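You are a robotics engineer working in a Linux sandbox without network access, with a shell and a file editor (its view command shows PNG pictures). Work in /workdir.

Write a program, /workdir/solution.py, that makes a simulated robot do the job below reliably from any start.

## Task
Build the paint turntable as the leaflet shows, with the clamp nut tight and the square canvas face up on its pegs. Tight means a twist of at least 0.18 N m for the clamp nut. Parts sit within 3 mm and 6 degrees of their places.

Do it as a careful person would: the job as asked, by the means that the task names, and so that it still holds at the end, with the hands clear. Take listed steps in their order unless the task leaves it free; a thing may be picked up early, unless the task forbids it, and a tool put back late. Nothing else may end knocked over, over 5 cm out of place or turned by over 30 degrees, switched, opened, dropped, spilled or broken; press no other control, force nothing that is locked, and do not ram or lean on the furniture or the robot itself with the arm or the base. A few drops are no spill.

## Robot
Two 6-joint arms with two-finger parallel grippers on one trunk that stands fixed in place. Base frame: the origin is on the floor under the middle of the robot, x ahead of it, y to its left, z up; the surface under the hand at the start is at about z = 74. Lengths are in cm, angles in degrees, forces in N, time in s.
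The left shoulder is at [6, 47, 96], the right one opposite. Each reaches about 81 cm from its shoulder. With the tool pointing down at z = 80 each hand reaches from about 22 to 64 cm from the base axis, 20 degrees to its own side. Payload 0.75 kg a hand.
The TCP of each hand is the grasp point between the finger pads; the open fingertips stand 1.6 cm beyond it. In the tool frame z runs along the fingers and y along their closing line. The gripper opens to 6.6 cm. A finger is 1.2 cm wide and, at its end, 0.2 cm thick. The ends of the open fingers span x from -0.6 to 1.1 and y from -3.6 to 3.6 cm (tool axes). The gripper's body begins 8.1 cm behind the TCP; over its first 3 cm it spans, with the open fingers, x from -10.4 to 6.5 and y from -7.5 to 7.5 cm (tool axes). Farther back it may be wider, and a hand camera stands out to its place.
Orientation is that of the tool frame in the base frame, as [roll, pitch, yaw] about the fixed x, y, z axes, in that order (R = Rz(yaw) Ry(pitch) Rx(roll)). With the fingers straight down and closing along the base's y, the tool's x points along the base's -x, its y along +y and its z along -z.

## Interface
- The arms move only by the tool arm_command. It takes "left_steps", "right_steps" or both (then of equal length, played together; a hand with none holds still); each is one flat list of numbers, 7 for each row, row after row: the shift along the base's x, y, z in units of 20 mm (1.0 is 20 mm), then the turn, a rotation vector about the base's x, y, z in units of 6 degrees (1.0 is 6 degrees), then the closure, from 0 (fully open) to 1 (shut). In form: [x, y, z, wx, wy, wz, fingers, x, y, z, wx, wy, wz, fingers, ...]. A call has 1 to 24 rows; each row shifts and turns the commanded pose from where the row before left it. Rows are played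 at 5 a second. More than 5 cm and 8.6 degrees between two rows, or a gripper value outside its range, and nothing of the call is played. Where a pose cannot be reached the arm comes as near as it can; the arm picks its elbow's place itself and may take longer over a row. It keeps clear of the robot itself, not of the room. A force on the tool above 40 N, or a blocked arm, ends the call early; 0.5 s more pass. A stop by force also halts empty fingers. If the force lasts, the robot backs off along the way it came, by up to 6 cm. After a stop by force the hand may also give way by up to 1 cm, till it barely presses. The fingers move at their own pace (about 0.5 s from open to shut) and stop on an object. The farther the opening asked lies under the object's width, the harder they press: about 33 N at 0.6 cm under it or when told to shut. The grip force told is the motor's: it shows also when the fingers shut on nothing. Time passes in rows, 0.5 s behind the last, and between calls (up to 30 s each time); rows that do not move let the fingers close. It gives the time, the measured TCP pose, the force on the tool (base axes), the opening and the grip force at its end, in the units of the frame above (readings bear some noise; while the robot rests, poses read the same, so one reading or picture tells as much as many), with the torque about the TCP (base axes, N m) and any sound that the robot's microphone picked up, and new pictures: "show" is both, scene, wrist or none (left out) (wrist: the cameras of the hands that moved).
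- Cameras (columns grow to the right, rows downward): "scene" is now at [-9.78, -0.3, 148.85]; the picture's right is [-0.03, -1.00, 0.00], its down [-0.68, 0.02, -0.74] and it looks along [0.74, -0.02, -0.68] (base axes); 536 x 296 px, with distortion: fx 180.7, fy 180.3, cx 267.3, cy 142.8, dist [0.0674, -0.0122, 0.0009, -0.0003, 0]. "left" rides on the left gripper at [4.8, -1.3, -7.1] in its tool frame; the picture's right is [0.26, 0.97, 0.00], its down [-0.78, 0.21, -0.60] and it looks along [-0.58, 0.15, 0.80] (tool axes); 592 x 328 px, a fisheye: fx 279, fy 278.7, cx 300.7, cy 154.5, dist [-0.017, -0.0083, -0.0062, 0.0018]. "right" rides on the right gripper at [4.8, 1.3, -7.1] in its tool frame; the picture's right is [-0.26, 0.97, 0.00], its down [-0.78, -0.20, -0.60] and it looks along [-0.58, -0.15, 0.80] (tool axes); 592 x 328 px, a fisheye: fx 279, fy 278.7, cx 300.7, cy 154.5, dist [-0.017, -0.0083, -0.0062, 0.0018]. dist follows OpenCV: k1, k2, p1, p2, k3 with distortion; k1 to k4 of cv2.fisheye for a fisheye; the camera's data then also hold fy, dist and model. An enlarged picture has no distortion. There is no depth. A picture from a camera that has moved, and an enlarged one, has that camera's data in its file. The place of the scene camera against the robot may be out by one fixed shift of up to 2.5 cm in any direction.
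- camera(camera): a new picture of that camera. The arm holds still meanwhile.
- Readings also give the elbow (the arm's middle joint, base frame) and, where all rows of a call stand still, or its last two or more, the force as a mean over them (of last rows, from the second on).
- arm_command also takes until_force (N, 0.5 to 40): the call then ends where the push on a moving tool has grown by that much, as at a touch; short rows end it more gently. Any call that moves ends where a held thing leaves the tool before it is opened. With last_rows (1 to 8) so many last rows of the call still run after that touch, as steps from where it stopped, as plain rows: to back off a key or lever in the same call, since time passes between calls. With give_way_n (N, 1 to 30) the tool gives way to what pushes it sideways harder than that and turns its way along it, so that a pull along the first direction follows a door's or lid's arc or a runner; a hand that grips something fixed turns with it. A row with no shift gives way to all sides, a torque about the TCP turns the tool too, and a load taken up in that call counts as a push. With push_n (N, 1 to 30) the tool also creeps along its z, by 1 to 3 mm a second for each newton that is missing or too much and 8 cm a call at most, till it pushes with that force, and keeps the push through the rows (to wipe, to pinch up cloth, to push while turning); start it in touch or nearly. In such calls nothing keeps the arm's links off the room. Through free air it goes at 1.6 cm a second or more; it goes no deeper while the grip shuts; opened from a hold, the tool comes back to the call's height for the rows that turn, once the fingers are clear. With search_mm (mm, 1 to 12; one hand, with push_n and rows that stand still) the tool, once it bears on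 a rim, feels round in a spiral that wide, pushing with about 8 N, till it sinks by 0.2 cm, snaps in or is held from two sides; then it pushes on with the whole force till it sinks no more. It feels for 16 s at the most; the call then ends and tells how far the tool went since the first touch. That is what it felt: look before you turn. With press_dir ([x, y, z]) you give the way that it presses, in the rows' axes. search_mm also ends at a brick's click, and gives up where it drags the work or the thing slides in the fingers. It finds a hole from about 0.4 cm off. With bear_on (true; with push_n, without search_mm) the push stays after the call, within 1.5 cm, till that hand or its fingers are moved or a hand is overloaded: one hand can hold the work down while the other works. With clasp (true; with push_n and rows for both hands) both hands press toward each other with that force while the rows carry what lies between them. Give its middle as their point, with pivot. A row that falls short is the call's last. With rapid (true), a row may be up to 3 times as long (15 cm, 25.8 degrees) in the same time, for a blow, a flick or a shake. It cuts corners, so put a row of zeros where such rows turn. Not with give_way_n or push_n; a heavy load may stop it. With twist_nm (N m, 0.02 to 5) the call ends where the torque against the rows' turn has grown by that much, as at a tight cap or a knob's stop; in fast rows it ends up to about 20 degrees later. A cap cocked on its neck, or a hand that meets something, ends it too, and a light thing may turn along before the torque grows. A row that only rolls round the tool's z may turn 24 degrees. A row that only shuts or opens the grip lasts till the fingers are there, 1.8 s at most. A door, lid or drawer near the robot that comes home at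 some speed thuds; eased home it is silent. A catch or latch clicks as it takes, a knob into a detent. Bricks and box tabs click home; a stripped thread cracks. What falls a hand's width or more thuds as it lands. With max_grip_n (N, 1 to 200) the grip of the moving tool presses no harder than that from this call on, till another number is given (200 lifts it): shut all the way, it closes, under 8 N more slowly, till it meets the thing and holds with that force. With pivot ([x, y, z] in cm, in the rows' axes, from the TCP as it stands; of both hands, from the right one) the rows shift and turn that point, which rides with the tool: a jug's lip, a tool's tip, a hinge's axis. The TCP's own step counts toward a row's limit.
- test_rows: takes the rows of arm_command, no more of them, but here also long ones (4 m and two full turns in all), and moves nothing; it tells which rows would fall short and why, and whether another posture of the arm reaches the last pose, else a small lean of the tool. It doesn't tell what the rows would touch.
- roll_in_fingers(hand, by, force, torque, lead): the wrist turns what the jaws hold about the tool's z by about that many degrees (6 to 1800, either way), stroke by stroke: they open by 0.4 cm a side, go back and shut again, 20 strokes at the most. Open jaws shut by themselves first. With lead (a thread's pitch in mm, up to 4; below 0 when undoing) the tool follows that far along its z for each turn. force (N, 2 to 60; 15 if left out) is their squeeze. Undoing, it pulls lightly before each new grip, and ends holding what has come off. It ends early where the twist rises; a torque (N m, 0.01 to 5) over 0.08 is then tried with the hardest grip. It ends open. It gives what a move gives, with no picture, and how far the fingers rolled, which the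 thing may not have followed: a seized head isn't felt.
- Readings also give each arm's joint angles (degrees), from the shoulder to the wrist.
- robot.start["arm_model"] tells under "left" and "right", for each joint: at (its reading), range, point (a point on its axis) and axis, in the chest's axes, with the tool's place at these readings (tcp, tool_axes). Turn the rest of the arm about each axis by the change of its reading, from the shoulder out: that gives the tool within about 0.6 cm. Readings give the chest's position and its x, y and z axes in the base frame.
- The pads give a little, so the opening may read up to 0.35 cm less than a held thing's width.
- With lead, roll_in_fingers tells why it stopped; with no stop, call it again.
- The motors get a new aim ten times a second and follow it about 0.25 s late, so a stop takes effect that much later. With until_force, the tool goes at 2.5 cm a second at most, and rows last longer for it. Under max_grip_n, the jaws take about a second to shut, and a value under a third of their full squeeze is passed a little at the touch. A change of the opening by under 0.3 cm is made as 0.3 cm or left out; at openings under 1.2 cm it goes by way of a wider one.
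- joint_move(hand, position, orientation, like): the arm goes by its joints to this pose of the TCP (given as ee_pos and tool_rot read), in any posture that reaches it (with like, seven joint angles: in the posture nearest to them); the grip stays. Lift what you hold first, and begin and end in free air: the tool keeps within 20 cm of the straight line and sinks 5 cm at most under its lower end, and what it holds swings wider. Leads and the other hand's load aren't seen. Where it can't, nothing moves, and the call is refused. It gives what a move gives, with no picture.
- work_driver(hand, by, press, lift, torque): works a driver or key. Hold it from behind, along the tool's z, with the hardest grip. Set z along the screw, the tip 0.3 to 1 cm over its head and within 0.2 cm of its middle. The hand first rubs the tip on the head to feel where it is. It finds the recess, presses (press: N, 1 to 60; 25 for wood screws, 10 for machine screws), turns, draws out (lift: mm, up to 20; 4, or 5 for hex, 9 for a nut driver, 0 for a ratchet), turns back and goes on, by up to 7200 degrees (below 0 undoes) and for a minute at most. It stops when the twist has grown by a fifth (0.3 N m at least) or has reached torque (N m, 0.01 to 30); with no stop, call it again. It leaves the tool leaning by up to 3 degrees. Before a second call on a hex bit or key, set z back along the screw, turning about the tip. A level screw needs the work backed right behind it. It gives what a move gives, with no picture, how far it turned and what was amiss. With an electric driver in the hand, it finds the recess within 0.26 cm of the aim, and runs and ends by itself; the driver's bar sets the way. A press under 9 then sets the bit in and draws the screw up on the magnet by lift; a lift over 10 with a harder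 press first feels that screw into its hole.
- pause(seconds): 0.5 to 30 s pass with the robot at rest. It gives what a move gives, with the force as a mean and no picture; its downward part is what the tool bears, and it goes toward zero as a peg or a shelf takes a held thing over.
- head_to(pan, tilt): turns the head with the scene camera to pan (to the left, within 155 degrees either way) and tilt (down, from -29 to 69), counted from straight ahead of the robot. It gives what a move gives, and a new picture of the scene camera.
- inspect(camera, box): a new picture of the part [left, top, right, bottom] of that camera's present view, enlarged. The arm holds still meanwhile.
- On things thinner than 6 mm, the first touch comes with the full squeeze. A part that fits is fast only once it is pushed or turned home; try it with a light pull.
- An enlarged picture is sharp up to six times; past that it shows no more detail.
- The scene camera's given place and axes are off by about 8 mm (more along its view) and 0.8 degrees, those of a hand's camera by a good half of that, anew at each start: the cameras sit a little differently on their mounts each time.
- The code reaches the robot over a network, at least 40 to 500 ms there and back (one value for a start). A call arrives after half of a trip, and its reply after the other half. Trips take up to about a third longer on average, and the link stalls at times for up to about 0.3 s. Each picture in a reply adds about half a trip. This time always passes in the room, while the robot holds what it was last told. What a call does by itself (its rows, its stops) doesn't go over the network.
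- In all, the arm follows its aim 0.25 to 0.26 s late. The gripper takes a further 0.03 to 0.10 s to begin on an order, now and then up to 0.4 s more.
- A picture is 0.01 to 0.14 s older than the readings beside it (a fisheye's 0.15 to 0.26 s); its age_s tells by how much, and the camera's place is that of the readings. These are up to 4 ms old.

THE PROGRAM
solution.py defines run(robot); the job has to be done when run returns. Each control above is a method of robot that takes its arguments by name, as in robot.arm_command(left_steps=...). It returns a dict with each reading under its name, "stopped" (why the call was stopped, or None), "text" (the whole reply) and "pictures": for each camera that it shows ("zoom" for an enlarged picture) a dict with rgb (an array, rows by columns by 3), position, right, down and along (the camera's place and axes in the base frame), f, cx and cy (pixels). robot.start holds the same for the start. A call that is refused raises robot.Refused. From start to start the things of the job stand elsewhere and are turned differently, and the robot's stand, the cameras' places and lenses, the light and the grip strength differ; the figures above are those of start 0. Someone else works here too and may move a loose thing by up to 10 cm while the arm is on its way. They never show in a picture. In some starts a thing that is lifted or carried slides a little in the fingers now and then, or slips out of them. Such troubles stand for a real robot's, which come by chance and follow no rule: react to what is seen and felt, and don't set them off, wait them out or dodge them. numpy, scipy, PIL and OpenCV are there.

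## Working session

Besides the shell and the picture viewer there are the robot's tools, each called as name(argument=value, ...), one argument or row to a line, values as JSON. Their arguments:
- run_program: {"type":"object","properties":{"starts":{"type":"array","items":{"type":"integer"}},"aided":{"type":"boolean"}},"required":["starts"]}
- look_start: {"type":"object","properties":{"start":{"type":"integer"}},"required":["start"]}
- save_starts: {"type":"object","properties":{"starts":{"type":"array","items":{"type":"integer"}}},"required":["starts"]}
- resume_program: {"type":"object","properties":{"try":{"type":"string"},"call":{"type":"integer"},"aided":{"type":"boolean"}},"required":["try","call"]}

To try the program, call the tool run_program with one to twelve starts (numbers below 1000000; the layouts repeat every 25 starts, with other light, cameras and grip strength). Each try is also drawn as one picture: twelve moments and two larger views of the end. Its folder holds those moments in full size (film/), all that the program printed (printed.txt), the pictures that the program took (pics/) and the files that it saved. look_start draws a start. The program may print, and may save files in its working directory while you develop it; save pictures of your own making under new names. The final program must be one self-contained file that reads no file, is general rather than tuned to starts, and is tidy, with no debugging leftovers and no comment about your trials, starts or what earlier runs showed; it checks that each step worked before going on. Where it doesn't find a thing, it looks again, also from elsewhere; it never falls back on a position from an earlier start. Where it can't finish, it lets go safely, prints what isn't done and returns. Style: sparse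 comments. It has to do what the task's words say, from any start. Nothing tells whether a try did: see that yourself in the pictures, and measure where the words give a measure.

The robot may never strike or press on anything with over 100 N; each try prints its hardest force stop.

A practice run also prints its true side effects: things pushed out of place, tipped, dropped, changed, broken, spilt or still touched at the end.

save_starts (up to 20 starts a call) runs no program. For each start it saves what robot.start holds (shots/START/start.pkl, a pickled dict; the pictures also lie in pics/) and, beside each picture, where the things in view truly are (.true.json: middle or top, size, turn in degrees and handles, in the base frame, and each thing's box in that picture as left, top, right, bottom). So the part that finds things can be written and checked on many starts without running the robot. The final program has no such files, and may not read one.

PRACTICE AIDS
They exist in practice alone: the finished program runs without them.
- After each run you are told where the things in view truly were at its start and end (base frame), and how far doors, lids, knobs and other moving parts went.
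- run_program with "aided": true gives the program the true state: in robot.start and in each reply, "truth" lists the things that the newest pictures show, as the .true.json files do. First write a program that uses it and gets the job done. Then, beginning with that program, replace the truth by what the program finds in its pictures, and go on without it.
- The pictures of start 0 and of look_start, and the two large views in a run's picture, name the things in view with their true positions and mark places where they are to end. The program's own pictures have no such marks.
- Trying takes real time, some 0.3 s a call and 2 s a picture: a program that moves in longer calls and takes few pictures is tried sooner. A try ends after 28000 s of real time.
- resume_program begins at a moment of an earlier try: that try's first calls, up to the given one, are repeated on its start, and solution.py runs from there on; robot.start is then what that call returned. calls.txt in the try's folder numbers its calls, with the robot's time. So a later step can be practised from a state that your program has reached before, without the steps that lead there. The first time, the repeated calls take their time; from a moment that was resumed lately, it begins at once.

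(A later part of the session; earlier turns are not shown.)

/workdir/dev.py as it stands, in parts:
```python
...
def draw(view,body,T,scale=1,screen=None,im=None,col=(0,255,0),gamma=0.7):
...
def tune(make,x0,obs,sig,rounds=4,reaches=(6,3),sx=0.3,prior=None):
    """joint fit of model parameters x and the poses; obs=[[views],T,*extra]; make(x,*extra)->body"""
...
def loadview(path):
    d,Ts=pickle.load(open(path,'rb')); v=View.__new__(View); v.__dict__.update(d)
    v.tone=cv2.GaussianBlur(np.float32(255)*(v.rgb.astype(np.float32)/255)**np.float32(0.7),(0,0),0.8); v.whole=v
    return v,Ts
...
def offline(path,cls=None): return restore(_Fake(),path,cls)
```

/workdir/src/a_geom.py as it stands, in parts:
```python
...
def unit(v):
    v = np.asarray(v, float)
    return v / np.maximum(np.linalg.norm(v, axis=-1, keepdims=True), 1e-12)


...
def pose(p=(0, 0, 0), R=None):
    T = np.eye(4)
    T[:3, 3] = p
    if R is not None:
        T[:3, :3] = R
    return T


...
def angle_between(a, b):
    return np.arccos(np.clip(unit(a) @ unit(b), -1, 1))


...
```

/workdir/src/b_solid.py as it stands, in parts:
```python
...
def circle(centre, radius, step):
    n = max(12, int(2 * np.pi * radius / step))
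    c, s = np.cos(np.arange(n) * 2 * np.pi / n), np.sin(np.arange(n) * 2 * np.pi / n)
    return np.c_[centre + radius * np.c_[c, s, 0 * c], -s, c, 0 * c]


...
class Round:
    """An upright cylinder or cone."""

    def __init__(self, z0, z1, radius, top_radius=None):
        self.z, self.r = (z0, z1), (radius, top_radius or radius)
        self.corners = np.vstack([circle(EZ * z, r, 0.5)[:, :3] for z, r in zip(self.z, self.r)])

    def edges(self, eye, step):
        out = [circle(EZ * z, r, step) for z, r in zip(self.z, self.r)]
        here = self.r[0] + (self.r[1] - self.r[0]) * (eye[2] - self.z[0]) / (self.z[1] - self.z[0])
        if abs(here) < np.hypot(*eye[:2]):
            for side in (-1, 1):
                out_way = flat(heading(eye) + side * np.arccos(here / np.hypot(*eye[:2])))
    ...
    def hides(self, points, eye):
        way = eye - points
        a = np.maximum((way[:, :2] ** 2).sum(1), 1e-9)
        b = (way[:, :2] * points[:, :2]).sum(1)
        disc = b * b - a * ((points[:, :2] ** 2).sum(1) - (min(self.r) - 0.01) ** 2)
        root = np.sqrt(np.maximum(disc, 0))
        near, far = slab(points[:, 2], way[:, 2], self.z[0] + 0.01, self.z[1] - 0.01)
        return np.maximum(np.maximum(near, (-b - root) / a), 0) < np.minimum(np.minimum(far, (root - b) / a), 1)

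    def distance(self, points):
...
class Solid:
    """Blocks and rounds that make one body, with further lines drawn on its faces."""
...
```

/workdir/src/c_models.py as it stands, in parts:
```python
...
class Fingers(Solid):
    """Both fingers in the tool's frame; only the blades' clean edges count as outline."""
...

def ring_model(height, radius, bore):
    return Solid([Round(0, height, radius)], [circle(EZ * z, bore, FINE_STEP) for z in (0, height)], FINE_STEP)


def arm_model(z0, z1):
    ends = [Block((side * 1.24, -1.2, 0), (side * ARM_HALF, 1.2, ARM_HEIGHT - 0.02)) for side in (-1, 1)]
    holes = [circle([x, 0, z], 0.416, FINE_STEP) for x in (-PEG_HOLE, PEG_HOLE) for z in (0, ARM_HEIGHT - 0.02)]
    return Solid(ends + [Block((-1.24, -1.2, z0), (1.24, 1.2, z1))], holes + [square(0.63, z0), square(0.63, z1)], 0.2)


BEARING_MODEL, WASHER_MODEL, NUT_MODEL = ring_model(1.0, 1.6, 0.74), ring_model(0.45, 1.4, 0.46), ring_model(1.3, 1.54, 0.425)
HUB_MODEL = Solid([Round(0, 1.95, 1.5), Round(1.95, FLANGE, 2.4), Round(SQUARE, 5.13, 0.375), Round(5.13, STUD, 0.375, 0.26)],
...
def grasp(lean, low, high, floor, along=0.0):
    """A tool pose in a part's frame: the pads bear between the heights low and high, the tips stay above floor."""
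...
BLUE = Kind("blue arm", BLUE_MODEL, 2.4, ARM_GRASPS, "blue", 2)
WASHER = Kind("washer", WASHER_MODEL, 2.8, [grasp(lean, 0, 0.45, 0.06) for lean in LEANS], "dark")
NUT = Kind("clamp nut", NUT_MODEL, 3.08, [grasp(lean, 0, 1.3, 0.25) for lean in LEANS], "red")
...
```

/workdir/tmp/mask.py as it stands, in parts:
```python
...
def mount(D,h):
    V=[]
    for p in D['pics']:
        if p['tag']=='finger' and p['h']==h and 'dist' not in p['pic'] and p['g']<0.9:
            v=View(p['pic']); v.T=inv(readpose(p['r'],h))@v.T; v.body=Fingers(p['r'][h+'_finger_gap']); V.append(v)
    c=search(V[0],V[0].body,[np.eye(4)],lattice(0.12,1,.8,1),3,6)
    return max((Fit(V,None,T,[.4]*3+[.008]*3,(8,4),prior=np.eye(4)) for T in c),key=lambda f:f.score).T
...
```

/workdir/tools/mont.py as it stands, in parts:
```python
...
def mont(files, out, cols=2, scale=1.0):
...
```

resume_program(
  try="043_start0",
  call=231,
  aided=true,
)

```text
start 0: the program ran to its end; ended at 506 s after 79 calls; force stops 0; side effects: none; picture: runs/044_start0/film.png
truly, at the start (base frame, cm): thrust bearing middle [30.4, 17.9, 75.4], turned 171.0 degrees; turntable hub middle [40.3, 24.5, 77.5], turned -90.0 degrees; turntable arm middle [51.3, 28.6, 75.5], turned -80.0 degrees; turntable arm middle [56.8, 26.0, 75.5], turned -90.0 degrees; thick washer middle [43.8, 15.3, 75.1], turned 20.0 degrees; canvas peg middle [40.2, 19.5, 77.0], turned -88.0 degrees; canvas peg middle [61.5, 31.9, 77.0], turned -167.0 degrees; canvas peg middle [48.7, 14.2, 77.0], turned -155.0 degrees; canvas peg middle [29.1, 27.6, 77.0], turned 117.0 degrees; square canvas middle [45.8, -41.6, 82.5], turned -90.0 degrees; splash wall middle [45.8, -21.9, 80.4], turned 0.0 degrees; splash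 wall middle [45.8, -26.4, 80.4], turned 0.0 degrees; splash wall middle [45.8, -30.9, 80.4], turned 0.0 degrees; splash wall middle [45.8, -35.4, 80.4], turned 0.0 degrees; clamp nut middle [63.6, 27.0, 75.2], turned 63.0 degrees; turntable base middle [45.8, -4.0, 77.2], turned -90.0 degrees
truly, at the end (base frame, cm): thrust bearing middle [45.8, -4.0, 77.2], turned 135.0 degrees; turntable hub middle [45.8, -4.1, 80.3], turned 133.0 degrees; turntable arm middle [45.8, -4.1, 80.8], turned -138.0 degrees; turntable arm middle [46.0, -3.9, 81.4], turned -50.0 degrees; thick washer middle [45.4, -3.7, 83.0], turned -78.0 degrees; canvas peg middle [40.2, 19.5, 77.0], turned -88.0 degrees; canvas peg middle [48.7, 14.2, 77.0], turned -156.0 degrees; canvas peg middle [29.1, 27.6, 77.0], turned 117.0 degrees; square canvas middle [45.8, -41.6, 82.5], turned -90.0 degrees; splash wall middle [45.8, -21.8, 80.4], turned 0.0 degrees; splash wall middle [45.8, -26.3, 80.4], turned 0.0 degrees; splash wall middle [45.8, -30.8, 80.4], turned 0.0 degrees; splash wall middle [45.8, -35.3, 80.4], turned 0.0 degrees; turntable base middle [45.8, -4.0, 77.2], turned -90.0 degrees; turntable board middle [45.8, -4.0, 75.4], turned -90.0 degrees; turntable leaflet middle [80.5, -6.2, 87.3], turned -88.0 degrees
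]83.54 3.0s
   inch [-0.01  0.09 -0.24 -0.53  0.62 -0.33]83.2 4.7s
   inch [ 0.02  0.07  0.04 -0.86  0.37 -0.33]83.01 4.5s
   inch [ 0.11 -0.02  0.06 -1.38 -0.03 -0.33]82.88 5.3s
   inch [ 0.05  0.1  -0.15 -0.73  0.35 -0.4 ]83.05 4.5s
   inch [ 0.1   0.1   0.04 -1.07 -0.13 -0.82]82.85 4.8s
   inch [ 0.12  0.05  0.12 -1.49 -0.36 -0.43]82.83 4.9s
   inch [ 0.13  0.04  0.11 -1.7  -0.52 -0.49]82.78 5.3s
   inch [ 0.14  0.03  0.29 -0.71  0.6  -0.47]82.89 5.1s
left 0.606498620128022
   check_load 0.77[  -4.01    0.01    3.33 -177.21    0.11   27.15] 0.1s
[[-0.64 -0.77  0.    0.1 ]
 [ 0.77 -0.64  0.01  0.01]
 [-0.01  0.01  1.    5.97]
 [ 0.    0.    0.    1.  ]]
   check_base 0.67[ 0.2  -0.07  0.05 -0.07  0.12 -0.25] 0.3s
   check_rotor 0.54[-0.01  0.09  3.06 -0.64  1.13 40.14] 0.2s
[([45.8, -4.1, 80.8], -138.0, 0), ([46.0, -3.9, 81.4], -50.0, 0)] [([43.8, 15.3, 75.1], 20.0, 0)]
## checkpoint blue arm call 280 clock 461.3
plan 3.2721256865083683 left 25.975723543622742 [-0.32  0.    1.9 ]
   spot True 0.81[44.07 15.78 74.98] 1.2s
   spot True 0.73[44.07 15.79 75.07] 0.9s
   check_load 0.38[   0.23    0.01    2.3    60.22 -145.48  -12.95] 0.2s
   check_load 0.49[   0.36    0.07    2.34   60.21 -147.83  -12.22] 0.2s
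   check_base 0.67[ 0.1  -0.24  0.15  0.53 -0.17  0.34] 0.3s
   check_load 0.54[   0.26    0.11    2.54   60.38 -148.75  -11.  ] 0.2s
   check_base 0.67[ 0.19 -0.17  0.15  0.26  0.16  0.13] 0.3s
## checkpoint washerhover call 295 clock 484.3
   inch [-0.15 -0.02  0.16  0.22 -1.22  0.21]86.51 2.3s
   inch [-0.11 -0.04 -0.05  0.09 -1.43  0.17]86.25 2.0s
   inch [-0.1  -0.03  0.08  0.03 -1.48  0.17]86.13 1.8s
   inch [-0.08 -0.04  0.17 -0.01 -1.51  0.17]86.09 1.9s
   inch [-0.07  0.11 -0.16  0.23 -1.61  0.67]85.68 1.9s
   inch [-0.09  0.08 -0.51  1.13 -0.79  0.47]85.41 1.8s
   inch [-0.04 -0.06  0.02  0.56 -0.97  0.46]85.21 1.8s
   inch [-0.02 -0.08  0.16  0.41 -1.19  0.41]85.16 3.4s
   inch [-0.01 -0.15  0.24  0.17 -1.45  0.36]85.14 4.7s
   inch [ 0.02 -0.18  0.31 -0.15 -1.67  0.35]85.14 4.6s
left 1.1377024161975697
   check_load 0.53[   0.25    0.12    2.55   60.44 -149.23  -10.9 ] 0.2s
[[-0.07  1.   -0.03  0.06]
 [-1.   -0.07  0.01 -0.13]
 [ 0.01  0.03  1.    7.63]
 [ 0.    0.    0.    1.  ]]
   check_base 0.67[ 0.19 -0.13  0.13  0.26  0.18 -0.01] 0.3s
   check_rotor 0.54[-0.01 -0.1   2.83 -0.41 -0.41 41.95] 0.3s
[([45.8, -4.1, 80.8], -138.0, 0), ([46.0, -3.9, 81.4], -50.0, 3)] [([45.4, -3.7, 83.0], -78.0, 37)]
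## checkpoint washer call 310 clock 505.2
```

```bash
cd /workdir && head -52 runs/044_start0/printed.txt | cut -c1-130; python3 - <<'E'
import sys; sys.path.insert(0,'/workdir')
from dev import *
r='runs/044_start0/'
mont([r+'dbg_blue arm2.jpg',r+'dbg_blue arm3.jpg',r+'dbg_washer0.jpg',r+'dbg_washer1.jpg',r+'dbg_washer2.jpg',r+'dbg_washer3.jpg'],'tmp/m.png',3,1)
E
```

```text
shove -66.24167865540258 left 1.5066087049082293 14
   check_base 0.65[ 0.02 -0.18  0.1   0.66 -0.26  0.39] 0.3s
   check_rotor 0.82[ 0.15  0.04  2.8  -0.51 -0.03 40.36] 0.3s
   turn_to [([45.8, -4.0, 80.8], -140.0, 0), ([56.8, 26.0, 75.5], -90.0, 0)] 25.8s
## checkpoint turned call 237 clock 398.8
plan 2.24395565885161 left 17.684417064975502 [-4.68  0.    2.01]
   spot True 0.57[56.51 27.01 74.92] 1.1s
   spot True 0.78[56.54 26.28 74.87] 0.9s
   inch [ 0.05  0.15  0.03  0.29 -0.47  0.05]76.93 4.5s
   inch [ 0.03  0.15  0.03  0.6  -0.4   0.27]76.92 4.7s
   inch [ 0.01  0.08  0.04  0.2  -0.47  0.11]76.93 5.0s
   check_load 0.84[ -3.93  -0.03   3.43 177.14   0.18 -27.47] 0.1s
   check_load 0.78[  -3.91    0.01    3.33 -177.55    0.15   28.09] 0.2s
   check_base 0.72[ 0.12 -0.13  0.07  0.12  0.07 -0.07] 0.3s
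   check_load 0.78[  -3.95   -0.01    3.37 -176.66    0.26   27.54] 0.1s
   check_base 0.70[ 0.21 -0.13  0.1  -0.19  0.06 -0.25] 0.3s
## checkpoint blue armhover call 255 clock 425.1
   inch [ 0.08 -0.02  0.06 -0.56  0.36 -0.39]84.8 1.7s
   inch [ 0.08 -0.02  0.12 -0.73  0.37 -0.02]84.72 1.5s
   inch [ 0.02 -0.07  0.09 -0.93  0.32 -0.57]84.56 1.5s
   inch [ 0.02  0.08  0.01 -0.53  0.42 -0.23]84.51 1.4s
   inch [ 0.06  0.13 -0.08 -0.58  0.05 -0.35]84.22 3.0s
   inch [ 0.1  -0.05  0.11 -1.3  -0.13 -0.25]84.15 3.3s
   inch [ 0.07  0.02 -0.05 -1.11 -0.1  -0.3 ]84.09 1.4s
   inch [ 0.11 -0.02  0.14 -1.27 -0.26 -0.39]84.09 1.4s
   inch [ 0.06  0.13 -0.15 -0.97 -0.18 -0.42]83.93 1.4s
   inch [ 0.05  0.12 -0.1  -1.19 -0.35 -0.52]83.69 1.8s
   inch [ 0.02  0.11 -0.07 -1.42 -0.5  -0.55]83.49 1.7s
   inch [ 0.01  0.15  0.15 -0.35  0.4  -0.51]83.54 3.0s
   inch [-0.01  0.09 -0.24 -0.53  0.62 -0.33]83.2 4.7s
   inch [ 0.02  0.07  0.04 -0.86  0.37 -0.33]83.01 4.5s
   inch [ 0.11 -0.02  0.06 -1.38 -0.03 -0.33]82.88 5.3s
   inch [ 0.05  0.1  -0.15 -0.73  0.35 -0.4 ]83.05 4.5s
   inch [ 0.1   0.1   0.04 -1.07 -0.13 -0.82]82.85 4.8s
   inch [ 0.12  0.05  0.12 -1.49 -0.36 -0.43]82.83 4.9s
   inch [ 0.13  0.04  0.11 -1.7  -0.52 -0.49]82.78 5.3s
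   inch [ 0.14  0.03  0.29 -0.71  0.6  -0.47]82.89 5.1s
left 0.606498620128022
   check_load 0.77[  -4.01    0.01    3.33 -177.21    0.11   27.15] 0.1s
[[-0.64 -0.77  0.    0.1 ]
 [ 0.77 -0.64  0.01  0.01]
 [-0.01  0.01  1.    5.97]
 [ 0.    0.    0.    1.  ]]
   check_base 0.67[ 0.2  -0.07  0.05 -0.07  0.12 -0.25] 0.3s
   check_rotor 0.54[-0.01  0.09  3.06 -0.64  1.13 40.14] 0.2s
[([45.8, -4.1, 80.8], -138.0, 0), ([46.0, -3.9, 81.4], -50.0, 0)] [([43.8, 15.3, 75.1], 20.0, 0)]
## checkpoint blue arm call 280 clock 461.3
plan 3.2721256865083683 left 25.975723543622742 [-0.32  0.    1.9 ]
   spot True 0.81[44.07 15.78 74.98] 1.2s
   spot True 0.73[44.07 15.79 75.07] 0.9s
   check_load 0.38[   0.23    0.01    2.3    60.22 -145.48  -12.95] 0.2s
   check_load 0.49[   0.36    0.07    2.34   60.21 -147.83  -12.22] 0.2s
```

View /workdir/tmp/m.png

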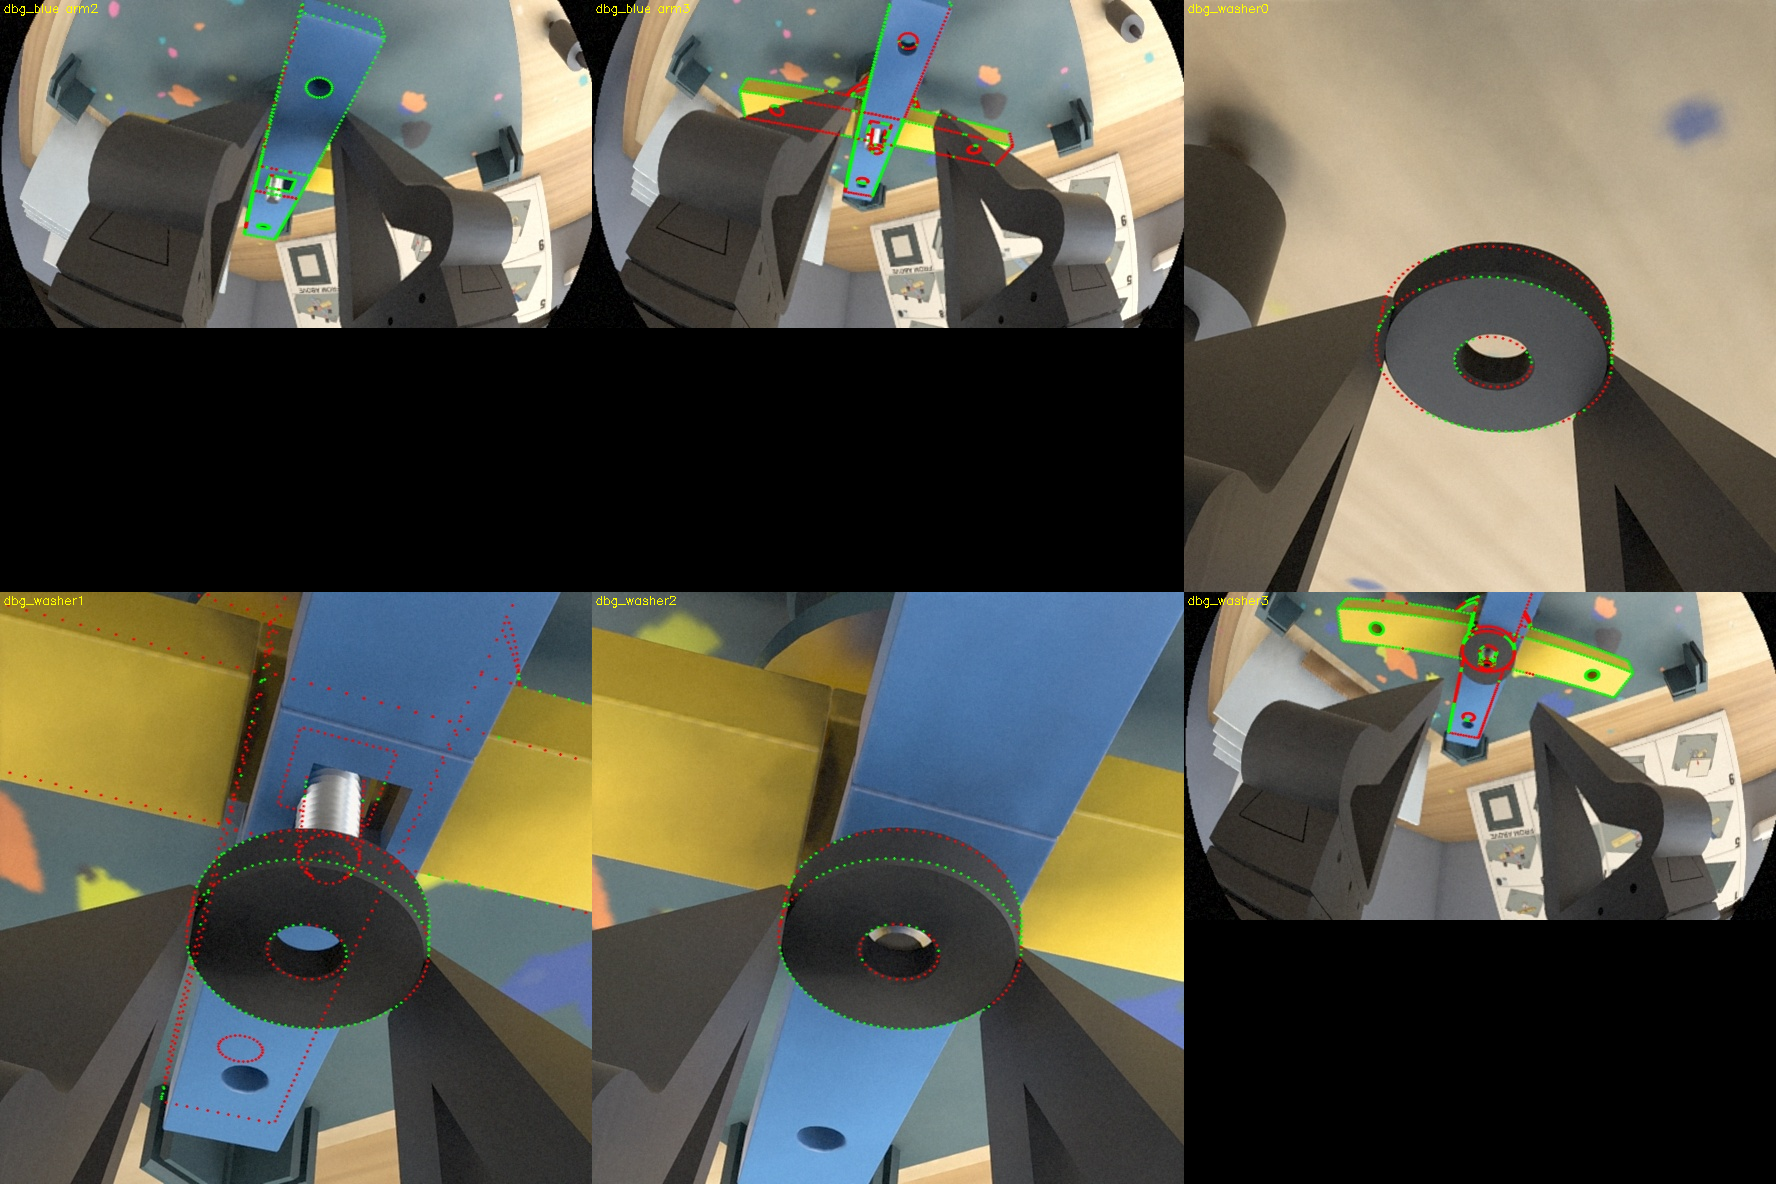

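```bash
cd /workdir && cat > tmp/v1.py <<'E'
import sys; sys.path.insert(0,'/workdir')
from dev import *
r='runs/044_start0/'
b=offline(r+'state_washerhover.pkl'); h=b.left; print(h.gap,h.grip_force,h.mount@h.lens.T)
ims=[]
for t in ('washer0','washer1'):
    v,Ts=loadview(r+f'view_{t}.pkl'); print(v.f)
    im=draw(v,None,None,2,gamma=0.45)
    if t=='washer1': draw(v,Fingers(h.gap),h.T,2,im=im)
    cv2.imwrite(f'tmp/{t}.png',im[400:950,250:1000]); ims.append(f'tmp/{t}.png')
mont(ims,'tmp/m.png',2,1)
E
python3 tmp/v1.py
```

```text
2.42 33.2 [[ 0.26 -0.77 -0.58  4.96]
 [ 0.97  0.21  0.15 -1.44]
 [ 0.   -0.6   0.8  -7.88]
 [ 0.    0.    0.    1.  ]]
[909.9 909.9]
[960.2 960.2]
```

View /workdir/tmp/m.png

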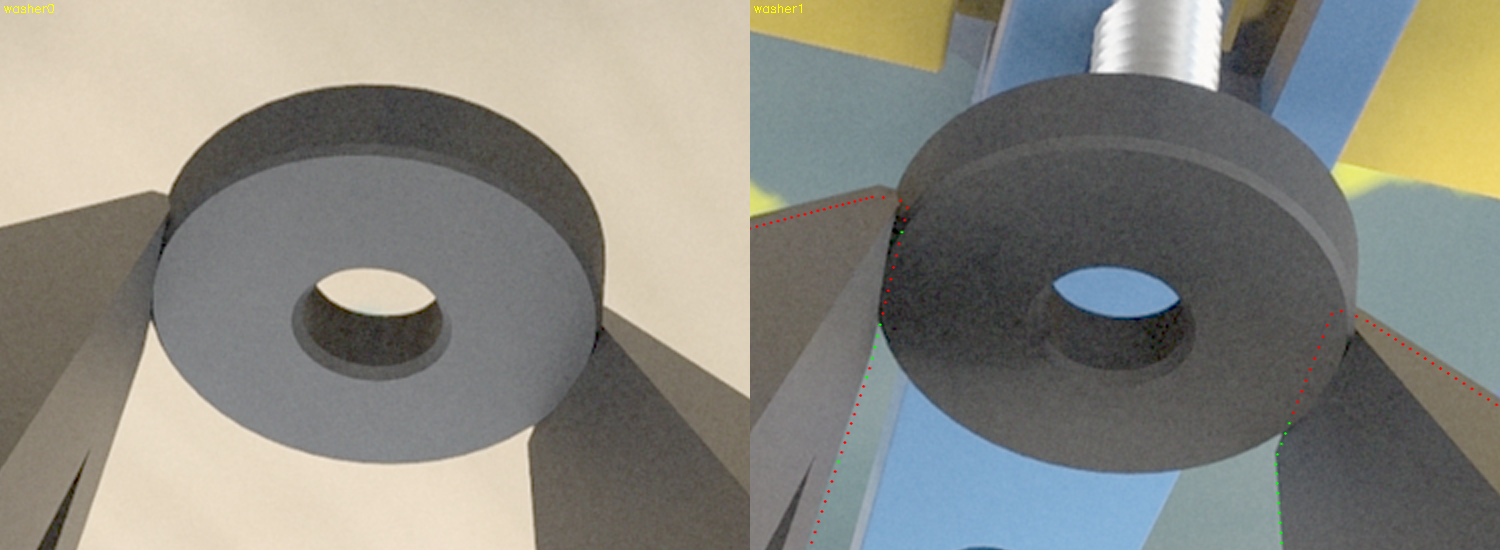

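```bash
cd /workdir && python3 - <<'E'
s=open('src/b_solid.py').read()
s=s.replace('''    """An upright cylinder or cone."""

    def __init__(self, z0, z1, radius, top_radius=None):
        self.z, self.r = (z0, z1), (radius, top_radius or radius)''','''    """An upright cylinder or cone, which can be seen through where it has a bore."""

    def __init__(self, z0, z1, radius, top_radius=None, bore=0.0):
        self.z, self.r, self.bore = (z0, z1), (radius, top_radius or radius), bore''')
s=s.replace('''        return np.maximum(np.maximum(near, (-b - root) / a), 0) < np.minimum(np.minimum(far, (root - b) / a), 1)
''','''        near, far = np.maximum(np.maximum(near, (-b - root) / a), 0), np.minimum(np.minimum(far, (root - b) / a), 1)
        widest = np.maximum(*[np.linalg.norm(points[:, :2] + way[:, :2] * t[:, None], axis=1) for t in (near, far)])
        return (near < far) & (widest > self.bore + 0.01)
''')
open('src/b_solid.py','w').write(s)
E
cat > tmp/v1.py <<'E'
import sys; sys.path.insert(0,'/workdir')
from dev import *
r='runs/044_start0/'
def make(x,*ex):
    h,bv,bore,c=x; R=1.4
    return Solid([Round(0,bv,R-bv,R,bore+c),Round(bv,h-bv,R,R,bore),Round(h-bv,h,R,R-bv,bore+c)],
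                 [circle(EZ*z,q,0.05) for z,q in((c,bore),(h-c,bore),(h,bore+c))],0.06)
x0=[0.5,0.05,0.42,0.06]
obs=[]
b=offline(r+'state_washerhover.pkl'); h=b.left
for t in ('washer0','washer1','washer2'):
    v,Ts=loadview(r+f'view_{t}.pkl')
    F=max((Fit([v],make(x0),pose(Ts[0][:3,3]+k*unit(v.T[:3,3]-Ts[0][:3,3]),Ts[0][:3,:3]),[.5,.5,.5,.1,.1,.2],(10,5)) for k in (0,.2,.4,.6)),key=lambda f:f.score); print(F.score)
    obs.append([[v],F.T])
x=tune(make,x0,obs,[.3,.3,.3,.05,.05,.1],rounds=5,reaches=(6,3),sx=0.03)
ims=[]
for i,o in enumerate(obs):
    print(np.linalg.norm(o[1][:3,3]-o[0][0].T[:3,3]),(inv(h.T)@o[1])[:3,3],(inv(b.base)@o[1])[:3,3],np.degrees(angle_between(o[1][:3,2],EZ)))
    cv2.imwrite(f'tmp/t{i}.png',draw(o[0][0],make(x,*o[2:]),o[1],2,gamma=.45)[420:920,330:900]); ims.append(f'tmp/t{i}.png')
mont(ims[:3],'tmp/m.png',3,1)
E
python3 tmp/v1.py
```

```text
0.545309104291575
0.5226466055464529
0.5232847295487268
x [0.588, 0.011, 0.443, 0.066] 
sd [0.002, 0.001, 0.002, 0.002] 
score 0.5983285963371455
11.762634013684202 [17.78 11.81  1.3 ] [-1.6  20.19  3.7 ] 2.949974020545875
11.756698822796732 [0.24 0.13 2.71] [ 0.06 -0.24  8.78] 0.9348487732432398
11.750870480037133 [0.75 0.2  3.9 ] [ 0.12 -0.17  7.48] 0.9495632038032454
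```

View /workdir/tmp/m.png

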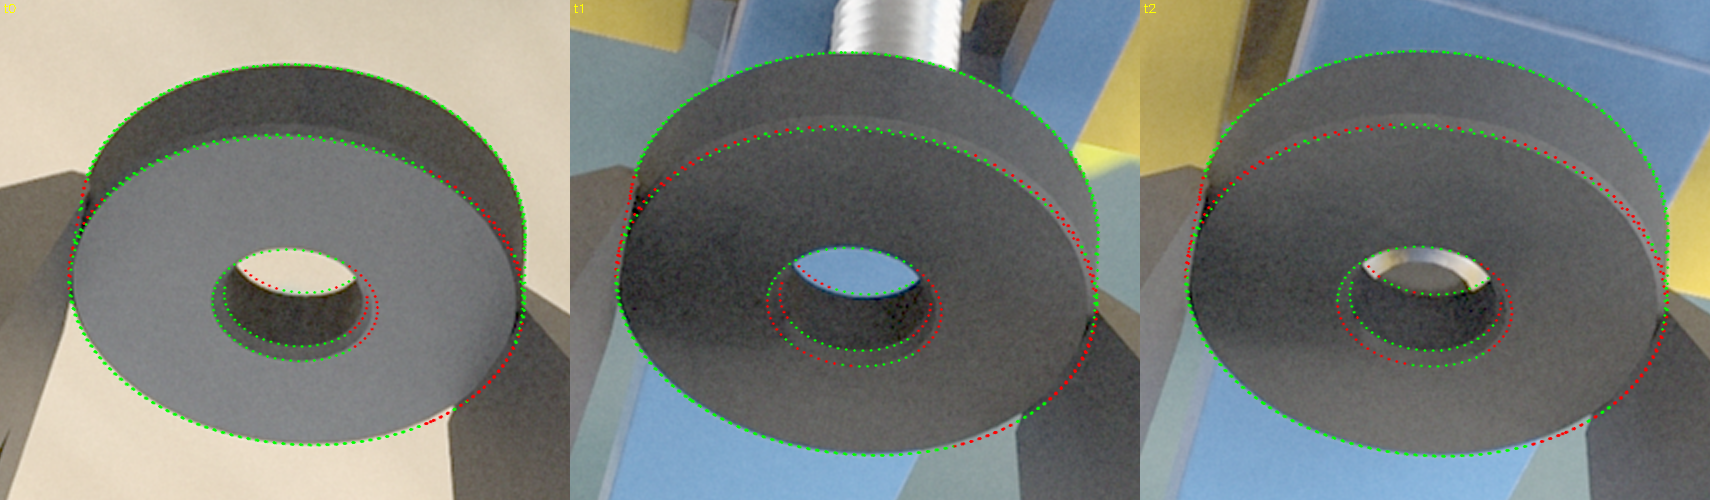

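```bash
cd /workdir && sed -i 's/R=1.4/R=1.3/; s/x0=\[0.5,0.05,0.42,0.06\]/x0=[0.54,0.05,0.41,0.06]/; s/for k in (0,.2,.4,.6)/for k in (.2,.4,.6,.8,1.0)/; s/sx=0.03/sx=[0.02,0.001,0.02,0.01]/' tmp/v1.py && python3 tmp/v1.py
```

```text
0.685943973519811
0.6139175078880763
0.6125617828508158
x [0.555, 0.046, 0.401, 0.055] 
sd [0.002, 0.001, 0.001, 0.001] 
score 0.6865462780647009
10.923548425618508 [17.42 11.2   0.84] [-1.96 19.67  4.25] 4.409875319547937
10.921462486391164 [0.59 0.01 1.96] [-0.42  0.14  9.34] 1.8563388559606302
10.904731095045774 [1.09 0.07 3.14] [-0.37  0.21  8.06] 1.953529591621573
```

View /workdir/tmp/m.png

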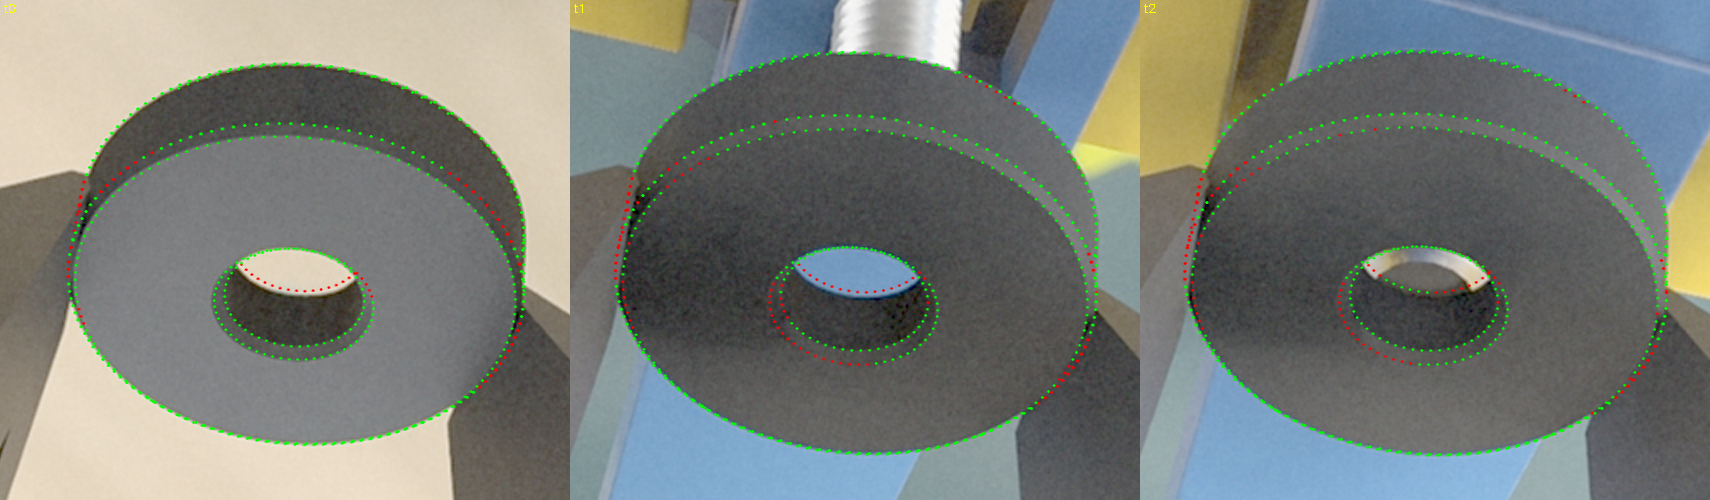

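```bash
cd /workdir && python3 - <<'E'
s=open('src/c_models.py').read()
a=s.index("def ring_model"); b=s.index("def arm_model")
s=s[:a]+'''def ring_model(height, radius, bevel, bore, chamfer):
    rims = [circle(EZ * z, r, 0.05) for z, r in ((chamfer, bore), (height - chamfer, bore), (0, bore + chamfer), (height, bore + chamfer))]
    return Solid([Round(0, chamfer, radius, radius, bore + chamfer, False), Round(chamfer, height - bevel, radius, radius, bore, False),
                  Round(height - bevel, height, radius, radius - bevel, bore + chamfer)], rims, 0.07)


'''+s[b:]
open('src/c_models.py','w').write(s)
E
python3 - <<'E'
s=open('/workdir/src/c_models.py').read()
a=s.index("def ring_model"); b=s.index("def arm_model")
s=s[:a]+'''def ring_model(height, radius, bevel, bore, chamfer):
    rims = [circle(EZ * z, r, 0.05) for z, r in ((chamfer, bore), (height - chamfer, bore), (height, bore + chamfer))]
    body = Round(0, height - bevel, radius, radius, bore, chamfer)
    return Solid([body, Round(height - bevel, height, radius, radius - bevel, bore + chamfer)], rims, 0.07)


'''+s[b:]
s=s.replace("BEARING_MODEL, WASHER_MODEL, NUT_MODEL = ring_model(1.0, 1.6, 0.74), ring_model(0.45, 1.4, 0.46), ring_model(1.3, 1.54, 0.425)",
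"BEARING_MODEL = ring_model(1.0, 1.6, 0.07, 0.635, 0.105)\nWASHER_MODEL = ring_model(0.5, 1.3, 0.045, 0.405, 0.055)\nNUT_MODEL = ring_model(1.3, 1.54, 0.05, 0.36, 0.065)")
s=s.replace('WASHER_MODEL, 2.8, [grasp(lean, 0, 0.45, 0.06)','WASHER_MODEL, 2.6, [grasp(lean, 0, 0.5, 0.06)')
open('/workdir/src/c_models.py','w').write(s)
s=open('/workdir/src/b_solid.py').read()
s=s.replace('''top_radius=None, bore=0.0):
        self.z, self.r, self.bore = (z0, z1), (radius, top_radius or radius), bore''','''top_radius=None, bore=0.0, chamfer=0.0):
        self.z, self.r, self.bore, self.chamfer = (z0, z1), (radius, top_radius or radius), bore, chamfer''')
s=s.replace('''        widest = np.maximum(*[np.linalg.norm(points[:, :2] + way[:, :2] * t[:, None], axis=1) for t in (near, far)])
        return (near < far) & (widest > self.bore + 0.01)
''','''        if not self.bore:
            return near < far
        widest = np.maximum(*[np.linalg.norm(points[:, :2] + way[:, :2] * t[:, None], axis=1) for t in (near, far)])
        return (near < far) & (widest > self.bore + self.chamfer)
''')
open('/workdir/src/b_solid.py','w').write(s)
E
cat > tmp/v1.py <<'E'
import sys; sys.path.insert(0,'/workdir')
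from dev import *
r='runs/044_start0/'
b=offline(r+'state_washerhover.pkl'); h=b.left; ims=[]
for t in ('washer0','washer1'):
    v,Ts=loadview(r+f'view_{t}.pkl')
    F=max((Fit([v],WASHER_MODEL,pose(Ts[0][:3,3]+k*unit(v.T[:3,3]-Ts[0][:3,3]),Ts[0][:3,:3]),[.5,.5,.5,.1,.1,.2],(10,5)) for k in (.2,.4,.6,.8)),key=lambda f:f.score); print(F.score,(inv(h.T)@F.T)[:3,3],np.linalg.norm(F.T[:3,3]-v.T[:3,3]))
    cv2.imwrite(f'tmp/{t}.png',draw(v,WASHER_MODEL,F.T,2,gamma=.45)[420:920,330:900]); ims.append(f'tmp/{t}.png')
mont(ims,'tmp/m.png',2,1)
E
python3 tmp/v1.py
```

```text
0.7264508783266536 [17.39 11.19  0.79] 10.873765417201644
0.6677330026697373 [0.57 0.01 1.9 ] 10.875132293206411
```

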